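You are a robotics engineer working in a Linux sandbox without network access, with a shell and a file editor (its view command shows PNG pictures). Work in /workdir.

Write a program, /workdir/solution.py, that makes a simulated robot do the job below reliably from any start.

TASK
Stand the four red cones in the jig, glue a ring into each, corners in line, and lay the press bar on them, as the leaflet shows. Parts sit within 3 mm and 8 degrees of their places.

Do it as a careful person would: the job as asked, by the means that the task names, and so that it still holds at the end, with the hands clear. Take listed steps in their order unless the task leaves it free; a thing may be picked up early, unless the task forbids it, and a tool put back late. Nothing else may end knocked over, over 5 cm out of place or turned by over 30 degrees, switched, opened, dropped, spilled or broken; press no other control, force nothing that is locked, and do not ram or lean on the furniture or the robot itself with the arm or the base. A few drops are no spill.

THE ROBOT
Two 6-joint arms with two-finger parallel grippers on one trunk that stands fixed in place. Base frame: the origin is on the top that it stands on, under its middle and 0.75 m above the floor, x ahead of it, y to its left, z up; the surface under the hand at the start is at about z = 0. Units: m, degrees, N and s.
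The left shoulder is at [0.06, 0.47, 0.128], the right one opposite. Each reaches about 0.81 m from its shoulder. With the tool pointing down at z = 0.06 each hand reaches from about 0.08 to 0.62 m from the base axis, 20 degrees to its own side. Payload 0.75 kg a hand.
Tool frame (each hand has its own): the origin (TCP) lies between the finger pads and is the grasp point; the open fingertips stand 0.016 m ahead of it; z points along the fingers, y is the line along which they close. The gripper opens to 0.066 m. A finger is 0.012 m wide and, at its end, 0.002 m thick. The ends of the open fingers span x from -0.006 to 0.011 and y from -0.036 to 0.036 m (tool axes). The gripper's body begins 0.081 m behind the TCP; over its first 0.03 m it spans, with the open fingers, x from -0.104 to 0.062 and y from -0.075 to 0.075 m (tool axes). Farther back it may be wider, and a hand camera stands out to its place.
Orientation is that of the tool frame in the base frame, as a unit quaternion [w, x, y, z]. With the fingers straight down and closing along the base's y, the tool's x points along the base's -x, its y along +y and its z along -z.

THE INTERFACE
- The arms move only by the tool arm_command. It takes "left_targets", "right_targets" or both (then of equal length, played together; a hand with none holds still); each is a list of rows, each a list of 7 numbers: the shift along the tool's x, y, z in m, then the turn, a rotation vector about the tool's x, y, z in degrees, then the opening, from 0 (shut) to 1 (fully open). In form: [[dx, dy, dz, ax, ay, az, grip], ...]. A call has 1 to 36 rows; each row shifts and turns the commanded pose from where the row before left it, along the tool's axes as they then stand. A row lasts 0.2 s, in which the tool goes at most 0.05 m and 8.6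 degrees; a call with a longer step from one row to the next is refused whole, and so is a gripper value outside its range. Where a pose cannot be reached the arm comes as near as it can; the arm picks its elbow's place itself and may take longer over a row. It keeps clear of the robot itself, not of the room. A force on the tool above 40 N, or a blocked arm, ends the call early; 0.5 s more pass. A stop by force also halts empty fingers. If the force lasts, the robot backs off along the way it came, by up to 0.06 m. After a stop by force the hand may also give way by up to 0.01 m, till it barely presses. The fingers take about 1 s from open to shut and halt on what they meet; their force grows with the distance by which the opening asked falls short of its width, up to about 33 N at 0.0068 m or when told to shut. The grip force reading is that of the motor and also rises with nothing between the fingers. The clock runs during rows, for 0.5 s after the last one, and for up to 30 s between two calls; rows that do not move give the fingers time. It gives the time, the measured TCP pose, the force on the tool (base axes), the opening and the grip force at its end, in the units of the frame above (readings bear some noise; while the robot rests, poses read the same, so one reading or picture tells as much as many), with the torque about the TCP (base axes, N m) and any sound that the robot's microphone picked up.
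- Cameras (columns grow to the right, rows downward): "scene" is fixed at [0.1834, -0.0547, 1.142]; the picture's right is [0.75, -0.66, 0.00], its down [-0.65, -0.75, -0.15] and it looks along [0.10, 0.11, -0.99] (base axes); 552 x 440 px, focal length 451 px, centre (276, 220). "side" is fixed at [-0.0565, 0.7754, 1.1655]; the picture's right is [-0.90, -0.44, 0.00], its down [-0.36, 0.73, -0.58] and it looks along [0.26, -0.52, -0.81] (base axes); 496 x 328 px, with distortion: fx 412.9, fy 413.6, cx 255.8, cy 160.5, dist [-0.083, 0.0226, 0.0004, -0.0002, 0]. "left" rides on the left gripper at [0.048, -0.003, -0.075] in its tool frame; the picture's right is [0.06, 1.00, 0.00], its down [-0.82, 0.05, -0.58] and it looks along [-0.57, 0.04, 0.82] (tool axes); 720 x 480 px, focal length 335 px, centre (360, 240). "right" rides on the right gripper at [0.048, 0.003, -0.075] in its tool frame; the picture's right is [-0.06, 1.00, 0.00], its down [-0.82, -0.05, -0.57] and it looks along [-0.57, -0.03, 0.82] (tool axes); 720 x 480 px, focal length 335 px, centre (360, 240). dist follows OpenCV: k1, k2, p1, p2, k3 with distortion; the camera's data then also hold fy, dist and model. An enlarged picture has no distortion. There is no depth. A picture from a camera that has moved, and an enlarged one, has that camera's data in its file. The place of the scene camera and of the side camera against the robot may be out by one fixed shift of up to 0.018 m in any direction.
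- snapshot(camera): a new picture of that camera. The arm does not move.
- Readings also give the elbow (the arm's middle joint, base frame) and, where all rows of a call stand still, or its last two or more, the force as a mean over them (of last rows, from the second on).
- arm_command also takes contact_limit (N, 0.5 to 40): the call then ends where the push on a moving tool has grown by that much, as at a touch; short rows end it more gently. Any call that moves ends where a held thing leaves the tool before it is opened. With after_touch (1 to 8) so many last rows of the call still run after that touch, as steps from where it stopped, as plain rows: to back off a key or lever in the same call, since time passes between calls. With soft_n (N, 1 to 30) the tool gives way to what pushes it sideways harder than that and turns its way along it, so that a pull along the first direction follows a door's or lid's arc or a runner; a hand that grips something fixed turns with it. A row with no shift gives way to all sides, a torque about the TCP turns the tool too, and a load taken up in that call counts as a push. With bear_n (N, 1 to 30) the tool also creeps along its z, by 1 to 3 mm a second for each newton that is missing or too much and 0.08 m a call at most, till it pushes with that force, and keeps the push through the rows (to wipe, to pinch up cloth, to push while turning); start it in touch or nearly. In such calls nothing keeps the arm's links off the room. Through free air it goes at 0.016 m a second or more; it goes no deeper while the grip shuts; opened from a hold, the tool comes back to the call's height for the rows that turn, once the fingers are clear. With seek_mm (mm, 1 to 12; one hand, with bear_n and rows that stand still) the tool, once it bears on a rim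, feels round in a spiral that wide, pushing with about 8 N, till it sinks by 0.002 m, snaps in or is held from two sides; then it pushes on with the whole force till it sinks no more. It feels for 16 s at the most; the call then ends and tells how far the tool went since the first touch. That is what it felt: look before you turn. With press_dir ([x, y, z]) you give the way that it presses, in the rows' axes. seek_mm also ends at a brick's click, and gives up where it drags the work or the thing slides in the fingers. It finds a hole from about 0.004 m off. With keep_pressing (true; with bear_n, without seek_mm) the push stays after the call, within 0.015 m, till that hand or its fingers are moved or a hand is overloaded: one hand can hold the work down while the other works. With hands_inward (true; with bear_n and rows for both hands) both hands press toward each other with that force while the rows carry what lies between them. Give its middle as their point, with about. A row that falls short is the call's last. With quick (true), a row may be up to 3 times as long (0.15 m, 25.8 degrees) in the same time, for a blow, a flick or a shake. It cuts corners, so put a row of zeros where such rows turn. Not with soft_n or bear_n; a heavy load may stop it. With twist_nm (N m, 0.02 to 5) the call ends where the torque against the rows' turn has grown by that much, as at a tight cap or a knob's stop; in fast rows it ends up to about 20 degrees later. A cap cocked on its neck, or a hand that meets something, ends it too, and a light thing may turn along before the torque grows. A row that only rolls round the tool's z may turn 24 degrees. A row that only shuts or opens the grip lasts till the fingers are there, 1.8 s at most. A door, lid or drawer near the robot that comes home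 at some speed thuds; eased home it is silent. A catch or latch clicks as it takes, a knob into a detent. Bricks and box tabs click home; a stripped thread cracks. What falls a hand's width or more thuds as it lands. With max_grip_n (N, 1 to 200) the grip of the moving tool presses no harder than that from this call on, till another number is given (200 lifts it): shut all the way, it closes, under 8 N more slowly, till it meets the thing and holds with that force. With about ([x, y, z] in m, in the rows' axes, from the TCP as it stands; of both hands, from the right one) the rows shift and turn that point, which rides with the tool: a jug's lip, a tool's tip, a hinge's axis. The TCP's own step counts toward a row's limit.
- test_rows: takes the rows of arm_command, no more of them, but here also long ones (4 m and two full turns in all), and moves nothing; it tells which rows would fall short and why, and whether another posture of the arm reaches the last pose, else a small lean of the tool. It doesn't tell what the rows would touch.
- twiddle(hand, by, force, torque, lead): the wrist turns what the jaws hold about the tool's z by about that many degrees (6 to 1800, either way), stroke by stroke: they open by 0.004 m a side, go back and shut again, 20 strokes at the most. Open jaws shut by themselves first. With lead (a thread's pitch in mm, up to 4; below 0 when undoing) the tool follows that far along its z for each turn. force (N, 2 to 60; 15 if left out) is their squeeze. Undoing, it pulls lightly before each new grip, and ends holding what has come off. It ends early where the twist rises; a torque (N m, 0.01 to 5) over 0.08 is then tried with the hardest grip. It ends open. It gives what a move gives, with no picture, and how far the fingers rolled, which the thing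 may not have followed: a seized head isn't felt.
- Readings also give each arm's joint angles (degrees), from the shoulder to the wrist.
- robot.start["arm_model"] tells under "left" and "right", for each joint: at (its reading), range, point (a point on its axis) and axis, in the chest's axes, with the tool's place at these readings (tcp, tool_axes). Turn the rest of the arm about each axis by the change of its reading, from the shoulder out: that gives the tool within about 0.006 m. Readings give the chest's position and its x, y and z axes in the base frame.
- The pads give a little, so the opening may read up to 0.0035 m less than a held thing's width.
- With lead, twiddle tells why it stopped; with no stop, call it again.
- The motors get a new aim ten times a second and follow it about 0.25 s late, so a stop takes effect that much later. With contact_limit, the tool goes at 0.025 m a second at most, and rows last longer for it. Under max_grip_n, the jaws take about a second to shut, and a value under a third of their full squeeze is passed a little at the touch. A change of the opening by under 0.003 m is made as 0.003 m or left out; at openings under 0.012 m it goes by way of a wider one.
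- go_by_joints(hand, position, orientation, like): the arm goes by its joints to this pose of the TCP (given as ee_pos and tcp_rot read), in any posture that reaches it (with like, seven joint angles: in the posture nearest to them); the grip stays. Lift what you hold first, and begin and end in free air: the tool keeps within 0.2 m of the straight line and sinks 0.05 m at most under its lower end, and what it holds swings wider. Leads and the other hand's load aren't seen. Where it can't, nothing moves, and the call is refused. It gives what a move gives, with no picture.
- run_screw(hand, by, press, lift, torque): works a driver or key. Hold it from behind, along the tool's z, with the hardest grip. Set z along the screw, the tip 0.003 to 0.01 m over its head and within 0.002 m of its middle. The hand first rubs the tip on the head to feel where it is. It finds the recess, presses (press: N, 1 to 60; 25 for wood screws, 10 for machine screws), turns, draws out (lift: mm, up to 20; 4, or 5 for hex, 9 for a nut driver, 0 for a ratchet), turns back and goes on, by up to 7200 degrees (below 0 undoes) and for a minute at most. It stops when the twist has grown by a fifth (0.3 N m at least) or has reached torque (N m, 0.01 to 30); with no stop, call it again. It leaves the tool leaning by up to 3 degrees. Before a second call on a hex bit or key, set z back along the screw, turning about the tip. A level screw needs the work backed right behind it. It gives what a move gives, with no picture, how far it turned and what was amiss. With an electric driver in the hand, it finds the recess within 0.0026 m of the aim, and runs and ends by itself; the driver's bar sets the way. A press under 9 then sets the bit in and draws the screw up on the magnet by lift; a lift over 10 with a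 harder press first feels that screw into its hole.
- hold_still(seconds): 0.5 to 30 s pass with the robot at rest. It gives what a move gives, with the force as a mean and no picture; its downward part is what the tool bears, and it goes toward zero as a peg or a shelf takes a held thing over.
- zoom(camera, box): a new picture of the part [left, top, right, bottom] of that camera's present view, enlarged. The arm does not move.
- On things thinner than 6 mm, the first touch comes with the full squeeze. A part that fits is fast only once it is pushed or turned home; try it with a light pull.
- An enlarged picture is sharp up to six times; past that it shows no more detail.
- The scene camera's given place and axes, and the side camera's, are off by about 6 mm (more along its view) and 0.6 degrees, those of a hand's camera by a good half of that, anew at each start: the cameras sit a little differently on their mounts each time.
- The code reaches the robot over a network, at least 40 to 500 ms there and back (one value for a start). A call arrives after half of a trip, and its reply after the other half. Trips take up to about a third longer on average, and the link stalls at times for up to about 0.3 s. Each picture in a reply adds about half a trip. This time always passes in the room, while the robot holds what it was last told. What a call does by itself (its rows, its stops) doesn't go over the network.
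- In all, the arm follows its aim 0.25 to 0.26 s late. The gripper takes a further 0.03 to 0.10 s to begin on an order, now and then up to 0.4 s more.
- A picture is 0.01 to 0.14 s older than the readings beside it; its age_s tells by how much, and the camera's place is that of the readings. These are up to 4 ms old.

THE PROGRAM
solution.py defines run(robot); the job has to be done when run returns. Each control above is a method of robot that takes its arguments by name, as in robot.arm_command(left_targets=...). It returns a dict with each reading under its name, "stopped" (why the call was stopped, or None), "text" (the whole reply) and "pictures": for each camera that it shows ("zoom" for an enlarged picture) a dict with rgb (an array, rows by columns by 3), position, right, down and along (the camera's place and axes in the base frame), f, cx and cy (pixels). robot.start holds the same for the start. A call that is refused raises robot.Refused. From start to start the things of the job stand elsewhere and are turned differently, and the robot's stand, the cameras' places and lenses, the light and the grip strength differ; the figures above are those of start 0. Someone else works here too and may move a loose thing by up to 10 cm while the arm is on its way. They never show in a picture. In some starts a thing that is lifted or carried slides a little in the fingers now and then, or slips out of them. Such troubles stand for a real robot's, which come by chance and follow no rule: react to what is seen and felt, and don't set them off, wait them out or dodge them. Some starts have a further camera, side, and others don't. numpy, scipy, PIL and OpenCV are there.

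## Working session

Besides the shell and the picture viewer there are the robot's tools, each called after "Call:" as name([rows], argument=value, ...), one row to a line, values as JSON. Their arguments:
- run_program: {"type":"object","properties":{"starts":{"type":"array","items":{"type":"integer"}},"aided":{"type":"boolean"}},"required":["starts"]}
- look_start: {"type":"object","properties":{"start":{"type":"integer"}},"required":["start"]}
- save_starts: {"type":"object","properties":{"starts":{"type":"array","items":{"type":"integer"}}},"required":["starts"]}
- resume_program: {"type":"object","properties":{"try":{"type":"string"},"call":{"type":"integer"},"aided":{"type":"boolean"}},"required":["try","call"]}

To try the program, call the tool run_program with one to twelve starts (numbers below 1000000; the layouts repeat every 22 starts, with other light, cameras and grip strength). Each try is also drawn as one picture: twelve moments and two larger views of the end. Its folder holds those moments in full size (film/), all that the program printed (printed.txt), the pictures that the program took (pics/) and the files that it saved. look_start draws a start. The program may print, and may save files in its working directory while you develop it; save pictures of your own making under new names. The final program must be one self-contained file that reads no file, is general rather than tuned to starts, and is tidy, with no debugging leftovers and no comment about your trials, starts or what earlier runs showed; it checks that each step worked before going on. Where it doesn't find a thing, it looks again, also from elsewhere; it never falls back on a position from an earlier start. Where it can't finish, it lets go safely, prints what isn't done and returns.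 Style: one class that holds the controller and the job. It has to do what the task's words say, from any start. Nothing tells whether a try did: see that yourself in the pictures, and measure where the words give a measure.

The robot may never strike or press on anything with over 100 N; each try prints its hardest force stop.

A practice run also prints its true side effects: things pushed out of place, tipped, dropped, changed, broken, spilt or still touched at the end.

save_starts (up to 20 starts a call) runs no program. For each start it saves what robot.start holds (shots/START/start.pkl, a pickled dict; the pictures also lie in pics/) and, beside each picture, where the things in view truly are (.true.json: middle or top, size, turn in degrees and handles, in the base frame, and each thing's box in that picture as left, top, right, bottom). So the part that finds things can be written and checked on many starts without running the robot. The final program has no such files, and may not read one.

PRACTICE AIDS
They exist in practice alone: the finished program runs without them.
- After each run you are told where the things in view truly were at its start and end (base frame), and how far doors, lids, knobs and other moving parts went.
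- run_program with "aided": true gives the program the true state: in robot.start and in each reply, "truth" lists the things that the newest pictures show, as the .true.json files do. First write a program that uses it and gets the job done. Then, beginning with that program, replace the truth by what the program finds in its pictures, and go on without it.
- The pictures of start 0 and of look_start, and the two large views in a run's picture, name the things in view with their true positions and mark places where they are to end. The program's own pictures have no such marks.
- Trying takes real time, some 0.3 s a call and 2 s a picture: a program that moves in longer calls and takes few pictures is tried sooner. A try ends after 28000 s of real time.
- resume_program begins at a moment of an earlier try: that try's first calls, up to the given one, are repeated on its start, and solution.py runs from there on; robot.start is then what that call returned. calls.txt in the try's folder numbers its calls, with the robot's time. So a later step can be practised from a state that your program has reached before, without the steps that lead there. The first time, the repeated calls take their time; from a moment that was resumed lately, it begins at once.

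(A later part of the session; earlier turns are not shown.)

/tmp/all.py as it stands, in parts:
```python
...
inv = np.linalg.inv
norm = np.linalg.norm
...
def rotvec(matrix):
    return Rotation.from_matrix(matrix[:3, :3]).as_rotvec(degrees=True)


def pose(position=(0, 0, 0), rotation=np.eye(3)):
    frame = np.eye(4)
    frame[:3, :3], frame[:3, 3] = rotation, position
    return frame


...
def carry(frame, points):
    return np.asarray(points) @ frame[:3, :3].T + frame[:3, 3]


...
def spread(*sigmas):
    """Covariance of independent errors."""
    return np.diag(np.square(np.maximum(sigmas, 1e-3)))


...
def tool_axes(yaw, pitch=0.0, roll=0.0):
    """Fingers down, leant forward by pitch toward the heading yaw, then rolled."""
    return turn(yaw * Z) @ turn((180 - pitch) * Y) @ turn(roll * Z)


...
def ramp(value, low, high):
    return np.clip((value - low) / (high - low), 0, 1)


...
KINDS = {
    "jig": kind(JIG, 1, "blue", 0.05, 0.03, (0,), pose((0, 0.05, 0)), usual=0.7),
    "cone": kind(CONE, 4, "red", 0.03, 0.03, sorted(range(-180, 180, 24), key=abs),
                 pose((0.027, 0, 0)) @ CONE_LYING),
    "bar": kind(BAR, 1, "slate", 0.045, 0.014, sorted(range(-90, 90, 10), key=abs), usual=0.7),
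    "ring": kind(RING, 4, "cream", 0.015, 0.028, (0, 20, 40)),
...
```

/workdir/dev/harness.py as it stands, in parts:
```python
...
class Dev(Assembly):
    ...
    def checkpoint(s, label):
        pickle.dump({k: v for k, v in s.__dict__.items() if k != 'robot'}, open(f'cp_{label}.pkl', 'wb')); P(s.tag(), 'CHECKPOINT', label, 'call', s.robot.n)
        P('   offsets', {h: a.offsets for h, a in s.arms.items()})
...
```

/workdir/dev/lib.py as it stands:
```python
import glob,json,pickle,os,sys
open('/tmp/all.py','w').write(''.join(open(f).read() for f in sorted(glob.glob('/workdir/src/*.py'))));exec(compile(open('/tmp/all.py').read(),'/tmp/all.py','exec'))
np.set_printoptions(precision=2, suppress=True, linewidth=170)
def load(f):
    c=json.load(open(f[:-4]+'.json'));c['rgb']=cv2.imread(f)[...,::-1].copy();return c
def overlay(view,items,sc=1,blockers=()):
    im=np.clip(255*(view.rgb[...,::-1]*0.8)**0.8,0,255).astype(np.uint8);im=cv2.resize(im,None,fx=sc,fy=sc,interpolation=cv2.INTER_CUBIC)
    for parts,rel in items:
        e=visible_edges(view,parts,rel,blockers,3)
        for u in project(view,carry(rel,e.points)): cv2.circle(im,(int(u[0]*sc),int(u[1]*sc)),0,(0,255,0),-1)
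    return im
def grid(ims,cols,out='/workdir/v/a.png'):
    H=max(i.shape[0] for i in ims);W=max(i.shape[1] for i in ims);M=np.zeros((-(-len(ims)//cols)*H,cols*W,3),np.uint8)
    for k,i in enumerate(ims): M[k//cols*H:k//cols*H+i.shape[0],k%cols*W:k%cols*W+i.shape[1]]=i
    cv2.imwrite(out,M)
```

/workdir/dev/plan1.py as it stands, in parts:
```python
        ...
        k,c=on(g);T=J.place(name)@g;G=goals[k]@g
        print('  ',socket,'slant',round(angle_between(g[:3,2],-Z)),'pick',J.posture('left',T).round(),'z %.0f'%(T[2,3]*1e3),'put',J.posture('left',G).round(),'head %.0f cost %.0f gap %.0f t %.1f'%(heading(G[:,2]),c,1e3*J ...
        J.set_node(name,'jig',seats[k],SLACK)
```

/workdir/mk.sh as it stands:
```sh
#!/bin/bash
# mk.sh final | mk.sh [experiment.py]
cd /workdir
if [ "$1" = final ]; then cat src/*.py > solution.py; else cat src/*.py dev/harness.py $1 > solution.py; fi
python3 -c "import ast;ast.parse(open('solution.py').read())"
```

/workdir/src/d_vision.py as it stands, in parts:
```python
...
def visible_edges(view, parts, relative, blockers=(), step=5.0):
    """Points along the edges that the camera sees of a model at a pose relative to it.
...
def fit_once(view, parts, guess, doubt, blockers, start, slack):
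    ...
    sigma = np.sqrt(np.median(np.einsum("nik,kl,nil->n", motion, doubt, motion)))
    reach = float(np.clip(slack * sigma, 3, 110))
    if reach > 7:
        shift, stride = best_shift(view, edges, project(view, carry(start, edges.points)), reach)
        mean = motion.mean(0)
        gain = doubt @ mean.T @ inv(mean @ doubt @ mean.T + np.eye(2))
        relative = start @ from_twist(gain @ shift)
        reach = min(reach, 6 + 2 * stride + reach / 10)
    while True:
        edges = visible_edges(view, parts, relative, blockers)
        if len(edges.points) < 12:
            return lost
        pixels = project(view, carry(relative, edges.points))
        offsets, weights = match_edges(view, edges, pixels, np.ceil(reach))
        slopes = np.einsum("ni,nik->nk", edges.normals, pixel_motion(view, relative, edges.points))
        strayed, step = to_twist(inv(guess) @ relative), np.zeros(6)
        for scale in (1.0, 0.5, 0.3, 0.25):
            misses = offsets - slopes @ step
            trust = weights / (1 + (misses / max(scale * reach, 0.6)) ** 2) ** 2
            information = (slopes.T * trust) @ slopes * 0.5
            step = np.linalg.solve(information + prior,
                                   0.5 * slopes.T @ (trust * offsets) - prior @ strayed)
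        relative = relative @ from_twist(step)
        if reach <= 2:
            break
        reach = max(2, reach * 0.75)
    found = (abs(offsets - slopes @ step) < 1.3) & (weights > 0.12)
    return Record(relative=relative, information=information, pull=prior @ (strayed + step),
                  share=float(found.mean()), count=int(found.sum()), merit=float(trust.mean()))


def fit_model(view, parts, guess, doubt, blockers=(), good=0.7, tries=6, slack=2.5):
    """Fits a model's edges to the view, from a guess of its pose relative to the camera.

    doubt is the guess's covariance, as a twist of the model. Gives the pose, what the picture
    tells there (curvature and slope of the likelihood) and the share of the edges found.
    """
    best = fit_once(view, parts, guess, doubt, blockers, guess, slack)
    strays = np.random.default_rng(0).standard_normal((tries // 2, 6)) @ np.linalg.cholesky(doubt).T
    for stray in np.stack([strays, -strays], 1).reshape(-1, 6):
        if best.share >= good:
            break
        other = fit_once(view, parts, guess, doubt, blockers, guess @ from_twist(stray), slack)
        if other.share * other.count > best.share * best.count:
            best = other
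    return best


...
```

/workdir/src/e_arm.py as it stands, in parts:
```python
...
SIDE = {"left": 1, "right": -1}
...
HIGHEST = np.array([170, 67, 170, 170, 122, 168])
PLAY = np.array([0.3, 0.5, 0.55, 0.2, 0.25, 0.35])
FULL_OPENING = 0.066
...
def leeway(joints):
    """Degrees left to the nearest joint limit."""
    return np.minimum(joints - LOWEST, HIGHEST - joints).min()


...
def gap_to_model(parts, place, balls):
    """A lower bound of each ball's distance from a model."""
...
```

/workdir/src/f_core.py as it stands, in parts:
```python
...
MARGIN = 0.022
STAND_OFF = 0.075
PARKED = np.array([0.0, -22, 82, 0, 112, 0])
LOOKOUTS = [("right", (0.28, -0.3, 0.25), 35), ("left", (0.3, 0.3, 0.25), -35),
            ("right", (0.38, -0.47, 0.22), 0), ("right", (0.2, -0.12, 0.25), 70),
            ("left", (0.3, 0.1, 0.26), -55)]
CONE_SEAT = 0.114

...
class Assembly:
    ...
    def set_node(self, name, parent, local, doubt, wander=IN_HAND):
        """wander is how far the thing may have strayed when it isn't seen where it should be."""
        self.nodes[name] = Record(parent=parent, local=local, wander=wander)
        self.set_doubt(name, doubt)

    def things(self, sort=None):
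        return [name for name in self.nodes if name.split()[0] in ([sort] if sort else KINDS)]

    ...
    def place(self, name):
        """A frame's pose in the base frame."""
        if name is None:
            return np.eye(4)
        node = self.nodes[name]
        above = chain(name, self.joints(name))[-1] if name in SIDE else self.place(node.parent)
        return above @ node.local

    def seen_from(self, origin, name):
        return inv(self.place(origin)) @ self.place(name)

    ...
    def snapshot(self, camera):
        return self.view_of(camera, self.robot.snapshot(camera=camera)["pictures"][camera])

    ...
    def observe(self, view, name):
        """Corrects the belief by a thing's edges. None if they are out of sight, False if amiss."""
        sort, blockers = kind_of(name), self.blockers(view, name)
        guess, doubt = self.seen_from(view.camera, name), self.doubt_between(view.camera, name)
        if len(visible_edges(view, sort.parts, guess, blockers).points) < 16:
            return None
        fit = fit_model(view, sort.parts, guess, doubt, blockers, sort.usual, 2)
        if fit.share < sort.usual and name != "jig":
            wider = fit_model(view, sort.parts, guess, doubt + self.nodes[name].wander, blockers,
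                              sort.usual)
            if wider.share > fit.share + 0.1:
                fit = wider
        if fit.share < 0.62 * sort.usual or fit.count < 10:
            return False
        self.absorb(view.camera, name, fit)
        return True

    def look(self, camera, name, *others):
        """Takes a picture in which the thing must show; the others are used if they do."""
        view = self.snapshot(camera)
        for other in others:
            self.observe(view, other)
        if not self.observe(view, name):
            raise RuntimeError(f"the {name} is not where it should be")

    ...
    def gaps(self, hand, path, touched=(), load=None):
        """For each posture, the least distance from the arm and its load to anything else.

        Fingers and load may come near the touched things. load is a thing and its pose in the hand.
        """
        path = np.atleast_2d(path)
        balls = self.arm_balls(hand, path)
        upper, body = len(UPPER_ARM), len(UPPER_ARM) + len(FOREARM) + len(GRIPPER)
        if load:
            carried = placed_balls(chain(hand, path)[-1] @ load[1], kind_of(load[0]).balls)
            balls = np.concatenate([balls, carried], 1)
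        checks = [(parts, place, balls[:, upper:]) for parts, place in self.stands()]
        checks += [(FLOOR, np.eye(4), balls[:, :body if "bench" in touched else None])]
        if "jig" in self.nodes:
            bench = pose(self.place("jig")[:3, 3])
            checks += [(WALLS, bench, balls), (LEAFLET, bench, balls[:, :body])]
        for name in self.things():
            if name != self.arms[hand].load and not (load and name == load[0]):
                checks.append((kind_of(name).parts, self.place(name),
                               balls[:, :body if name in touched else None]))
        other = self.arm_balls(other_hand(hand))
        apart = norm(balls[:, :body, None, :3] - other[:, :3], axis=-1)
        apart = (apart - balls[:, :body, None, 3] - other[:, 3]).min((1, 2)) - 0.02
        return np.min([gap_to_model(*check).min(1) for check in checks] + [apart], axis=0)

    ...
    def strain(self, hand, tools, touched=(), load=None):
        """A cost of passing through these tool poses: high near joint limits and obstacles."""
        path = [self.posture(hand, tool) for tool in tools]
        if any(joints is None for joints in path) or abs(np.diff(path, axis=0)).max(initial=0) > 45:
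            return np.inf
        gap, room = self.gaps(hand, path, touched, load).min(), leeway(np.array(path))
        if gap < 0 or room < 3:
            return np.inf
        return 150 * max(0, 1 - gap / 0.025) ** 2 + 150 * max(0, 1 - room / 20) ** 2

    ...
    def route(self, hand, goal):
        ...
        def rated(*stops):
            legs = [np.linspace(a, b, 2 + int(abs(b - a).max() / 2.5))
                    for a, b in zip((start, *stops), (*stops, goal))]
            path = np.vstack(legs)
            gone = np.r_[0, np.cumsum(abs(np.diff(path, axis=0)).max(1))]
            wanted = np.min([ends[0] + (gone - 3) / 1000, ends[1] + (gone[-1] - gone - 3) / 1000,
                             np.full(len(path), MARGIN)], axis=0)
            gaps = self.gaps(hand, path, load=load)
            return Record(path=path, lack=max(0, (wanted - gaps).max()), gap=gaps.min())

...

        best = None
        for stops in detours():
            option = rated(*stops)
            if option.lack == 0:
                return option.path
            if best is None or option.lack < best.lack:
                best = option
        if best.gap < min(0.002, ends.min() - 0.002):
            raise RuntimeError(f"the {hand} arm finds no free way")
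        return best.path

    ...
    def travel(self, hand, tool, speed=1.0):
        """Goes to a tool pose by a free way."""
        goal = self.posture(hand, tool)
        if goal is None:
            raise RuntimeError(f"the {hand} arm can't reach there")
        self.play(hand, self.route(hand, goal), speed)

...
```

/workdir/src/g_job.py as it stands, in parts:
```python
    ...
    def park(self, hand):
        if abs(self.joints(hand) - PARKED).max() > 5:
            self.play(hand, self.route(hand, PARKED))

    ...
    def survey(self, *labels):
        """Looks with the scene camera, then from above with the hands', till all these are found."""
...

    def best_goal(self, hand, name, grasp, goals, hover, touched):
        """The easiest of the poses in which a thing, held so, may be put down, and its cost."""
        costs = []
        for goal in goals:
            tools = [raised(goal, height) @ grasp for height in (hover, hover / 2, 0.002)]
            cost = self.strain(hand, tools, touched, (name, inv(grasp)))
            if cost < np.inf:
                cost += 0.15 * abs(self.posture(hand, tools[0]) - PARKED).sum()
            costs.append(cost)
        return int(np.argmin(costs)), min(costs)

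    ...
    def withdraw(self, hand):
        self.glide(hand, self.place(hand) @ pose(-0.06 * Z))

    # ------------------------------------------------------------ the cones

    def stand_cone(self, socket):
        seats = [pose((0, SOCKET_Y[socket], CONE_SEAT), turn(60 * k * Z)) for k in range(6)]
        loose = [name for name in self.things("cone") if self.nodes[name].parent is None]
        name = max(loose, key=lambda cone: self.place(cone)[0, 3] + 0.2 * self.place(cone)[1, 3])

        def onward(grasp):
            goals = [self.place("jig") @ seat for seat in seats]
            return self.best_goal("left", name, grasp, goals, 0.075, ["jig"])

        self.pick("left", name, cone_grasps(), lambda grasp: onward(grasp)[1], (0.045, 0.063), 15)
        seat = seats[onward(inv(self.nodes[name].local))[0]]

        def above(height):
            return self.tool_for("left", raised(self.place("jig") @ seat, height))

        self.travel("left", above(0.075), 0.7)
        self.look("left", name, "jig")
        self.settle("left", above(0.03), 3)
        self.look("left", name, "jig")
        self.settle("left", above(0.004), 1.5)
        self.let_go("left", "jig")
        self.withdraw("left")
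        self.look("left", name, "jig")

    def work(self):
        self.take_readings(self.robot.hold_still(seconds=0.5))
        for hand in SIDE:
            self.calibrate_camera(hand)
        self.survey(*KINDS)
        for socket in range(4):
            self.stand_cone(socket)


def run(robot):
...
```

View /workdir/v/a.png

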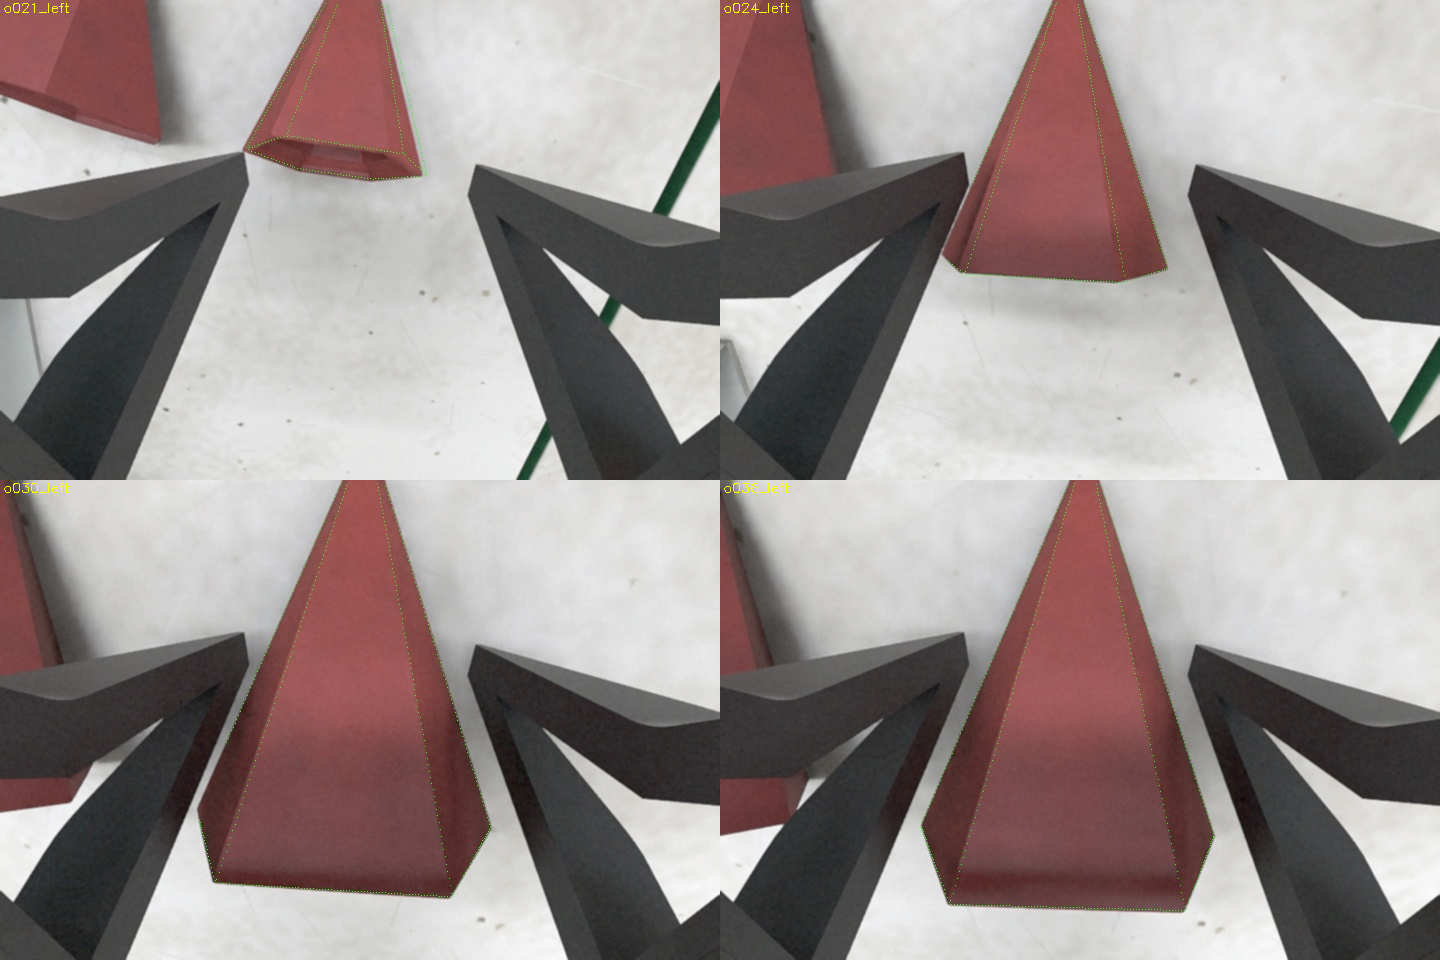

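```bash
cd /workdir && python3 - <<'E'
import re
def sub(f,a,b,n=1):
    s=open(f).read(); assert s.count(a)>=1,(f,a); open(f,'w').write(s.replace(a,b) if n==0 else s.replace(a,b,n))
sub('src/e_arm.py','PLAY = np.array([0.3, 0.5, 0.55, 0.2, 0.25, 0.35])','PLAY = np.array([0.28, 0.52, 0.32, 0.1, 0.08, 0.24])')
f='src/f_core.py'
sub(f,'CONE_SEAT = 0.114','CONE_SEAT = 0.1165')
sub(f,'''"""For each posture, the least distance from the arm and its load to anything else.
''','''"""For each posture and obstacle, the least distance from the arm and its load to it.
''')
sub(f,'return np.min([gap_to_model(*check).min(1) for check in checks] + [apart], axis=0)','return np.stack([gap_to_model(*check).min(1) for check in checks] + [apart], 1)')
sub(f,'''        gap, room = self.gaps(hand, path, touched, load).min(), leeway(np.array(path))
        if gap < 0 or room < 3:
            return np.inf
        return 150 * max(0, 1 - gap / 0.025) ** 2 + 150 * max(0, 1 - room / 20) ** 2''',
'''        gaps, room = self.gaps(hand, path, touched, load).min(0), leeway(np.array(path))
        if gaps.min() < 0 or room < 3:
            return np.inf
        return 150 * (ramp(-gaps, -0.025, 0) ** 2).sum() + 150 * ramp(-room, -20, 0) ** 2''')
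sub(f,'''            gone = np.r_[0, np.cumsum(abs(np.diff(path, axis=0)).max(1))]
            wanted = np.min([ends[0] + (gone - 3) / 1000, ends[1] + (gone[-1] - gone - 3) / 1000,
                             np.full(len(path), MARGIN)], axis=0)
            gaps = self.gaps(hand, path, load=load)
            return Record(path=path, lack=max(0, (wanted - gaps).max()), gap=gaps.min())''',
'''            gone = np.r_[0, np.cumsum(abs(np.diff(path, axis=0)).max(1))][:, None]
            wanted = np.minimum(ends[0] + (gone - 3) / 1000, ends[1] + (gone[-1] - gone - 3) / 1000)
            gaps = self.gaps(hand, path, load=load)
            touches = (gaps < np.minimum(0.003, ends.min(0) - 0.002)).any()
            return Record(path=path, lack=touches + max(0, (wanted.clip(max=MARGIN) - gaps).max()))''')
sub(f,"if best.gap < min(0.002, ends.min() - 0.002):","if best.lack >= 1:")
sub(f,'''        fit = fit_model(view, sort.parts, guess, doubt, blockers, sort.usual, 2)
''','''        fit = fit_model(view, sort.parts, guess, doubt, blockers, sort.usual + 0.13, 4)
''')
f='src/d_vision.py'
sub(f,'''    while True:
        edges = visible_edges(view, parts, relative, blockers)''','''    for _ in range(16):
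        edges = visible_edges(view, parts, relative, blockers)''')
sub(f,'''        if reach <= 2:
            break
        reach = max(2, reach * 0.75)''','''        moved = np.sqrt(np.mean((slopes @ step) ** 2))
        if reach <= 2 and moved < 0.15:
            break
        reach = max(2, reach * (0.75 if moved < reach / 5 else 0.9))''')
sub(f,"if other.share * other.count > best.share * best.count:","if other.merit * other.count > best.merit * best.count:")
f='src/g_job.py'
sub(f,'''    def best_goal(self''','''    def calibrate_arm(self, hand):
        """Finds how the arm's readings are out, from the bench as its camera sees it."""
        side = SIDE[hand]
        for spot, yaw, pitch in (((-0.03, 0.22, 0.24), -70, -5), ((0, 0.3, 0.2), 10, -25)):
            spot = self.place("jig")[:3, 3] + np.multiply(spot, [1, side, 1])
            self.travel(hand, pose(spot, tool_axes(yaw * side, pitch)))
            view = self.snapshot(hand)
            for name in self.things():
                self.observe(view, name)

    def best_goal(self''')
sub(f,'''            cost = self.strain(hand, tools, touched, (name, inv(grasp)))
''','''            cost = self.strain(hand, tools, touched, (name, inv(grasp)))
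            cost += self.strain(hand, [tools[-1] @ pose(-WITHDRAWAL * Z)], touched)
''')
sub(f,"pose(-0.06 * Z))","pose(-WITHDRAWAL * Z))")
sub('src/f_core.py',"STAND_OFF = 0.075\n","STAND_OFF = 0.075\nWITHDRAWAL = 0.035\n")
sub(f,'''        self.look("left", name, "jig")

    def work''','''        self.look("left", name, "jig")
        self.confirm(name, seat, 0.005, 8)

    def work''')
sub(f,'''    # ------------------------------------------------------------ the cones
''','''    def confirm(self, name, seat, distance, degrees):
        """Checks that a thing is seen in its seat on the jig, and believes it there from now on."""
        miss = inv(seat) @ self.seen_from("jig", name)
        if norm(miss[:3, 3]) > distance or norm(rotvec(miss)) > degrees:
            raise RuntimeError(f"the {name} doesn't sit right")
        self.set_node(name, "jig", seat, spread(0.3, 0.3, 0.5, 0.4, 0.4, 0.4))

    # ------------------------------------------------------------ the cones
''')
sub(f,'''        self.survey(*KINDS)
''','''        self.survey(*KINDS)
        for hand in ("right", "left"):
            self.calibrate_arm(hand)
            self.park(hand)
''')
sub('dev/plan1.py',"['jig'],(name,inv(g)))[0],","['jig'],(name,inv(g)))[0].min(),")
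E
for s in 0 1 2 3 4 5 6 7 8 9 10 11; do echo $s; done | xargs python3 dev/plan1.py
```

```text
0 [ 0.28 -0.02] []
   0 slant 58 pick [-10.  19. 105.  -3.  69. -12.] z 28 put [-58.  58.  42. -59.  62.  83.] head -120 cost 157 gap 12 t 0.2
   1 slant 71 pick [-28.  18. 106.  -0.  56. -22.] z 27 put [-50.  42.  82. -84.  64. 119.] head -120 cost 156 gap 9 t 0.3
   2 slant 58 pick [-16.   0. 133.  -3.  60. -10.] z 28 put [ -84.   30.   95.   66.   68. -118.] head 0 cost 105 gap 14 t 0.2
   3 slant 58 pick [-34.   7. 124. -10.  60. -33.] z 28 put [ -82.   15.  120.   71.   63. -128.] head 0 cost 99 gap 14 t 0.3
1 [ 0.28 -0.07] []
   0 slant 58 pick [-17.  21. 102.  -5.  70. -18.] z 28 put [-76.  51.  55.  39.  22. -46.] head -60 cost 163 gap 12 t 0.1
   1 slant 71 pick [-34.  22. 100.  -0.  59. -28.] z 27 put [-53.  49.  68. -82.  61. 111.] head -120 cost 160 gap 9 t 0.2
   2 slant 58 pick [-26.   3. 129.  -6.  60. -18.] z 28 put [ -85.   38.   80.   63.   71. -112.] head 0 cost 115 gap 14 t 0.2
   3 slant 58 pick [-41.  12. 117. -11.  61. -40.] z 28 put [ -83.   22.  108.   68.   65. -124.] head 0 cost 98 gap 14 t 0.2
2 [ 0.28 -0.02] []
   0 slant 58 pick [-10.  19. 105.  -3.  69. -12.] z 28 put [-58.  58.  42. -59.  62.  83.] head -120 cost 157 gap 12 t 0.2
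   1 slant 71 pick [-28.  18. 106.  -0.  56. -22.] z 27 put [-50.  42.  82. -84.  64. 119.] head -120 cost 156 gap 9 t 0.2
   2 slant 58 pick [-16.   0. 133.  -3.  60. -10.] z 28 put [ -84.   30.   95.   66.   68. -118.] head 0 cost 105 gap 14 t 0.2
   3 slant 58 pick [-34.   7. 124. -10.  60. -33.] z 28 put [ -82.   15.  120.   71.   63. -128.] head 0 cost 99 gap 14 t 0.3
3 [ 0.28 -0.02] []
   0 slant 58 pick [-10.  19. 105.  -3.  69. -12.] z 28 put [-58.  58.  42. -59.  62.  83.] head -120 cost 157 gap 12 t 0.2
   1 slant 58 pick [-26.  25.  95.  -5.  72. -18.] z 28 put [ -85.   48.   61.   61.   76. -104.] head 0 cost 123 gap 14 t 0.3
   2 slant 58 pick [-16.   0. 133.  -3.  60. -10.] z 28 put [ -84.   30.   95.   66.   68. -118.] head 0 cost 105 gap 14 t 0.2
   3 slant 58 pick [-34.   7. 124. -10.  60. -33.] z 28 put [ -82.   15.  120.   71.   63. -128.] head 0 cost 99 gap 14 t 0.3
4 [ 0.28 -0.02] []
   0 slant 58 pick [-10.  19. 105.  -3.  69. -12.] z 28 put [-58.  58.  42. -59.  62.  83.] head -120 cost 157 gap 12 t 0.2
   1 slant 71 pick [-28.  18. 106.  -0.  56. -22.] z 27 put [-50.  42.  82. -84.  64. 119.] head -120 cost 156 gap 9 t 0.2
   2 slant 58 pick [-16.   0. 133.  -3.  60. -10.] z 28 put [ -84.   30.   95.   66.   68. -118.] head 0 cost 105 gap 14 t 0.2
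   3 slant 58 pick [-34.   7. 124. -10.  60. -33.] z 28 put [ -82.   15.  120.   71.   63. -128.] head 0 cost 99 gap 14 t 0.3
5 [ 0.28 -0.02] []
   0 slant 58 pick [-10.  19. 105.  -3.  69. -12.] z 28 put [-58.  58.  42. -59.  62.  83.] head -120 cost 157 gap 12 t 0.2
   1 slant 71 pick [-28.  18. 106.  -0.  56. -22.] z 27 put [-50.  42.  82. -84.  64. 119.] head -120 cost 156 gap 9 t 0.2
   2 slant 58 pick [-16.   0. 133.  -3.  60. -10.] z 28 put [ -84.   30.   95.   66.   68. -118.] head 0 cost 105 gap 14 t 0.2
   3 slant 58 pick [-34.   7. 124. -10.  60. -33.] z 28 put [ -82.   15.  120.   71.   63. -128.] head 0 cost 99 gap 14 t 0.3
6 [ 0.28 -0.07] []
   0 slant 58 pick [-17.  21. 102.  -5.  70. -18.] z 28 put [-76.  51.  55.  39.  22. -46.] head -60 cost 163 gap 12 t 0.1
   1 slant 71 pick [-34.  22. 100.  -0.  59. -28.] z 27 put [-53.  49.  68. -82.  61. 111.] head -120 cost 160 gap 9 t 0.2
   2 slant 58 pick [-26.   3. 129.  -6.  60. -18.] z 28 put [ -85.   38.   80.   63.   71. -112.] head 0 cost 115 gap 14 t 0.2
   3 slant 58 pick [-41.  12. 117. -11.  61. -40.] z 28 put [ -83.   22.  108.   68.   65. -124.] head 0 cost 98 gap 14 t 0.2
7 [ 0.23 -0.02] []
   0 slant 58 pick [-12.  12. 116.  -4.  64. -13.] z 28 put [-62.  50.  56. -62.  54.  88.] head -120 cost 106 gap 12 t 0.2
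   1 slant 71 pick [-32.  11. 116.  -0.  53. -25.] z 27 put [-54.  37.  92. -89.  60. 124.] head -120 cost 159 gap 9 t 0.3
   2 slant 58 pick [-20.  -8. 143.  -4.  58. -13.] z 28 put [-48.  21. 110. -74.  57. 121.] head -120 cost 198 gap 12 t 0.2
   3 slant 58 pick [-40.   1. 132. -11.  57. -38.] z 28 put [ -90.   15.  121.   66.   68. -131.] head 0 cost 100 gap 14 t 0.3
8 [ 0.28 -0.02] []
   0 slant 58 pick [-10.  19. 105.  -3.  69. -12.] z 28 put [-58.  58.  42. -59.  62.  83.] head -120 cost 157 gap 12 t 0.2
   1 slant 71 pick [-28.  18. 106.  -0.  56. -22.] z 27 put [-50.  42.  82. -84.  64. 119.] head -120 cost 156 gap 9 t 0.2
   2 slant 58 pick [-16.   0. 133.  -3.  60. -10.] z 28 put [ -84.   30.   95.   66.   68. -118.] head 0 cost 105 gap 14 t 0.2
   3 slant 58 pick [-34.   7. 124. -10.  60. -33.] z 28 put [ -82.   15.  120.   71.   63. -128.] head 0 cost 99 gap 14 t 0.3
9 [ 0.23 -0.07] []
   0 slant 58 pick [-19.  14. 113.  -6.  65. -20.] z 28 put [-81.  48.  60.  50.  23. -59.] head -60 cost 136 gap 12 t 0.2
   1 slant 58 pick [-35.  22. 100.  -7.  70. -26.] z 28 put [-60.  41.  74. -68.  53.  99.] head -120 cost 134 gap 12 t 0.2
   2 slant 58 pick [-30.  -4. 138.  -7.  58. -22.] z 28 put [-53.  27. 100. -74.  55. 115.] head -120 cost 197 gap 12 t 0.2
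   3 slant 58 pick [-47.   6. 125. -12.  58. -44.] z 28 put [ -90.   22.  109.   64.   70. -126.] head 0 cost 112 gap 14 t 0.3
10 [ 0.28 -0.02] []
   0 slant 58 pick [-10.  19. 105.  -3.  69. -12.] z 28 put [-58.  58.  42. -59.  62.  83.] head -120 cost 157 gap 12 t 0.2
   1 slant 58 pick [-26.  25.  95.  -5.  72. -18.] z 28 put [ -85.   48.   61.   61.   76. -104.] head 0 cost 123 gap 14 t 0.3
   2 slant 58 pick [-16.   0. 133.  -3.  60. -10.] z 28 put [ -84.   30.   95.   66.   68. -118.] head 0 cost 105 gap 14 t 0.2
   3 slant 58 pick [-34.   7. 124. -10.  60. -33.] z 28 put [ -82.   15.  120.   71.   63. -128.] head 0 cost 100 gap 14 t 0.3
11 [ 0.28 -0.02] []
   0 slant 58 pick [-10.  19. 105.  -3.  69. -12.] z 28 put [-58.  58.  42. -59.  62.  83.] head -120 cost 157 gap 12 t 0.2
   1 slant 71 pick [-28.  18. 106.  -0.  56. -22.] z 27 put [-50.  42.  82. -84.  64. 119.] head -120 cost 156 gap 9 t 0.2
   2 slant 58 pick [-16.   0. 133.  -3.  60. -10.] z 28 put [ -84.   30.   95.   66.   68. -118.] head 0 cost 105 gap 14 t 0.2
   3 slant 58 pick [-34.   7. 124. -10.  60. -33.] z 28 put [ -82.   15.  120.   71.   63. -128.] head 0 cost 99 gap 14 t 0.3
```

```bash
cd /workdir && cat > dev/x1.py <<'E'
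def main(job):
    job.work()
    job.park('left')
    job.checkpoint('cones')
    J = job.place('jig')
    for spot, yaw, pitch in (((0, -0.15, 0.15), 45, -30), ((-0.03, -0.18, 0.15), 45, 0), ((-0.03, -0.08, 0.15), 60, 10)):
        job.travel('right', pose(carry(J, spot), tool_axes(yaw, pitch)))
        v = job.snapshot('right')
        for n in ['jig'] + job.things('cone'): job.observe(v, n)
E
./mk.sh dev/x1.py
```

```text
(no output)
```

Call:
run_program(starts=[4,9], aided=true)

```text
start 4: the program ran to its end; ended at 183 s after 98 calls; force stops 0; side effects: none; picture: runs/012_start4/film.png
truly, at the start (base frame, m): red cone middle [0.27, 0.284, 0.018], turned 95.0 degrees; cream ring middle [0.13, -0.001, 0.008], turned -94.0 degrees; red cone middle [0.27, 0.396, 0.018], turned 86.0 degrees; cream ring middle [0.151, -0.349, 0.008], turned 12.0 degrees; red cone middle [0.4, 0.286, 0.018], turned 84.0 degrees; cream ring middle [0.25, -0.361, 0.008], turned 41.0 degrees; red cone middle [0.4, 0.394, 0.018], turned 93.0 degrees; cream ring middle [0.337, -0.492, 0.008], turned 22.0 degrees; press bar middle [0.412, -0.024, 0.024], turned -96.0 degrees; gel glue bottle middle [0.447, -0.332, 0.054], turned -122.0 degrees
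truly, at the end (base frame, m): red cone middle [0.27, 0.284, 0.018], turned 95.0 degrees; cream ring middle [0.13, -0.001, 0.008], turned -94.0 degrees; red cone middle [0.283, 0.02, 0.067], turned 90.0 degrees; cream ring middle [0.151, -0.349, 0.008], turned 12.0 degrees; red cone middle [0.283, -0.08, 0.067], turned -29.0 degrees; cream ring middle [0.25, -0.361, 0.008], turned 41.0 degrees; red cone middle [0.283, -0.18, 0.067], turned 30.0 degrees; cream ring middle [0.337, -0.492, 0.008], turned 22.0 degrees; press bar middle [0.412, -0.024, 0.024], turned -96.0 degrees; leaflet middle [0.628, 0.013, 0.133], turned -89.0 degrees; gel glue bottle middle [0.447, -0.332, 0.054], turned -122.0 degrees
    self.play(hand, self.route(hand, goal), speed)
                    ~~~~~~~~~~^^^^^^^^^^^^
  File "solution.py", line 1273, in route
    t = time.process_time(); p = super().route(hand, goal)
                                 ~~~~~~~~~~~~~^^^^^^^^^^^^
  File "solution.py", line 973, in route
    raise RuntimeError(f"the {hand} arm finds no free way")
RuntimeError: the left arm finds no free way

start 9: the program ran to its end; ended at 183 s after 114 calls; force stops 0; side effects: none; picture: runs/012_start9/film.png
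truly, at the start (base frame, m): red cone middle [0.22, 0.234, 0.018], turned 95.0 degrees; cream ring middle [0.066, -0.149, 0.008], turned -115.0 degrees; red cone middle [0.22, 0.346, 0.018], turned 86.0 degrees; cream ring middle [0.466, -0.49, 0.008], turned 99.0 degrees; red cone middle [0.35, 0.236, 0.018], turned 84.0 degrees; cream ring middle [0.302, -0.534, 0.008], turned 170.0 degrees; red cone middle [0.35, 0.344, 0.018], turned 93.0 degrees; cream ring middle [0.289, -0.391, 0.008], turned -11.0 degrees; press bar middle [0.342, -0.057, 0.024], turned -83.0 degrees; gel glue bottle middle [0.382, -0.362, 0.054], turned -117.0 degrees; brown roof middle [0.273, 0.706, 0.05], turned -60.0 degrees
truly, at the end (base frame, m): red cone middle [0.233, 0.07, 0.067], turned 90.0 degrees; cream ring middle [0.066, -0.149, 0.008], turned -115.0 degrees; red cone middle [0.233, -0.03, 0.067], turned -30.0 degrees; cream ring middle [0.466, -0.49, 0.008], turned 99.0 degrees; red cone middle [0.233, -0.13, 0.067], turned -30.0 degrees; cream ring middle [0.302, -0.534, 0.008], turned 170.0 degrees; red cone middle [0.233, -0.23, 0.067], turned 30.0 degrees; cream ring middle [0.289, -0.391, 0.008], turned -11.0 degrees; press bar middle [0.342, -0.057, 0.024], turned -83.0 degrees; gel glue bottle middle [0.382, -0.362, 0.054], turned -117.0 degrees; leaflet middle [0.534, -0.093, 0.133], turned -91.0 degrees; brown roof middle [0.273, 0.706, 0.05], turned -60.0 degrees
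```

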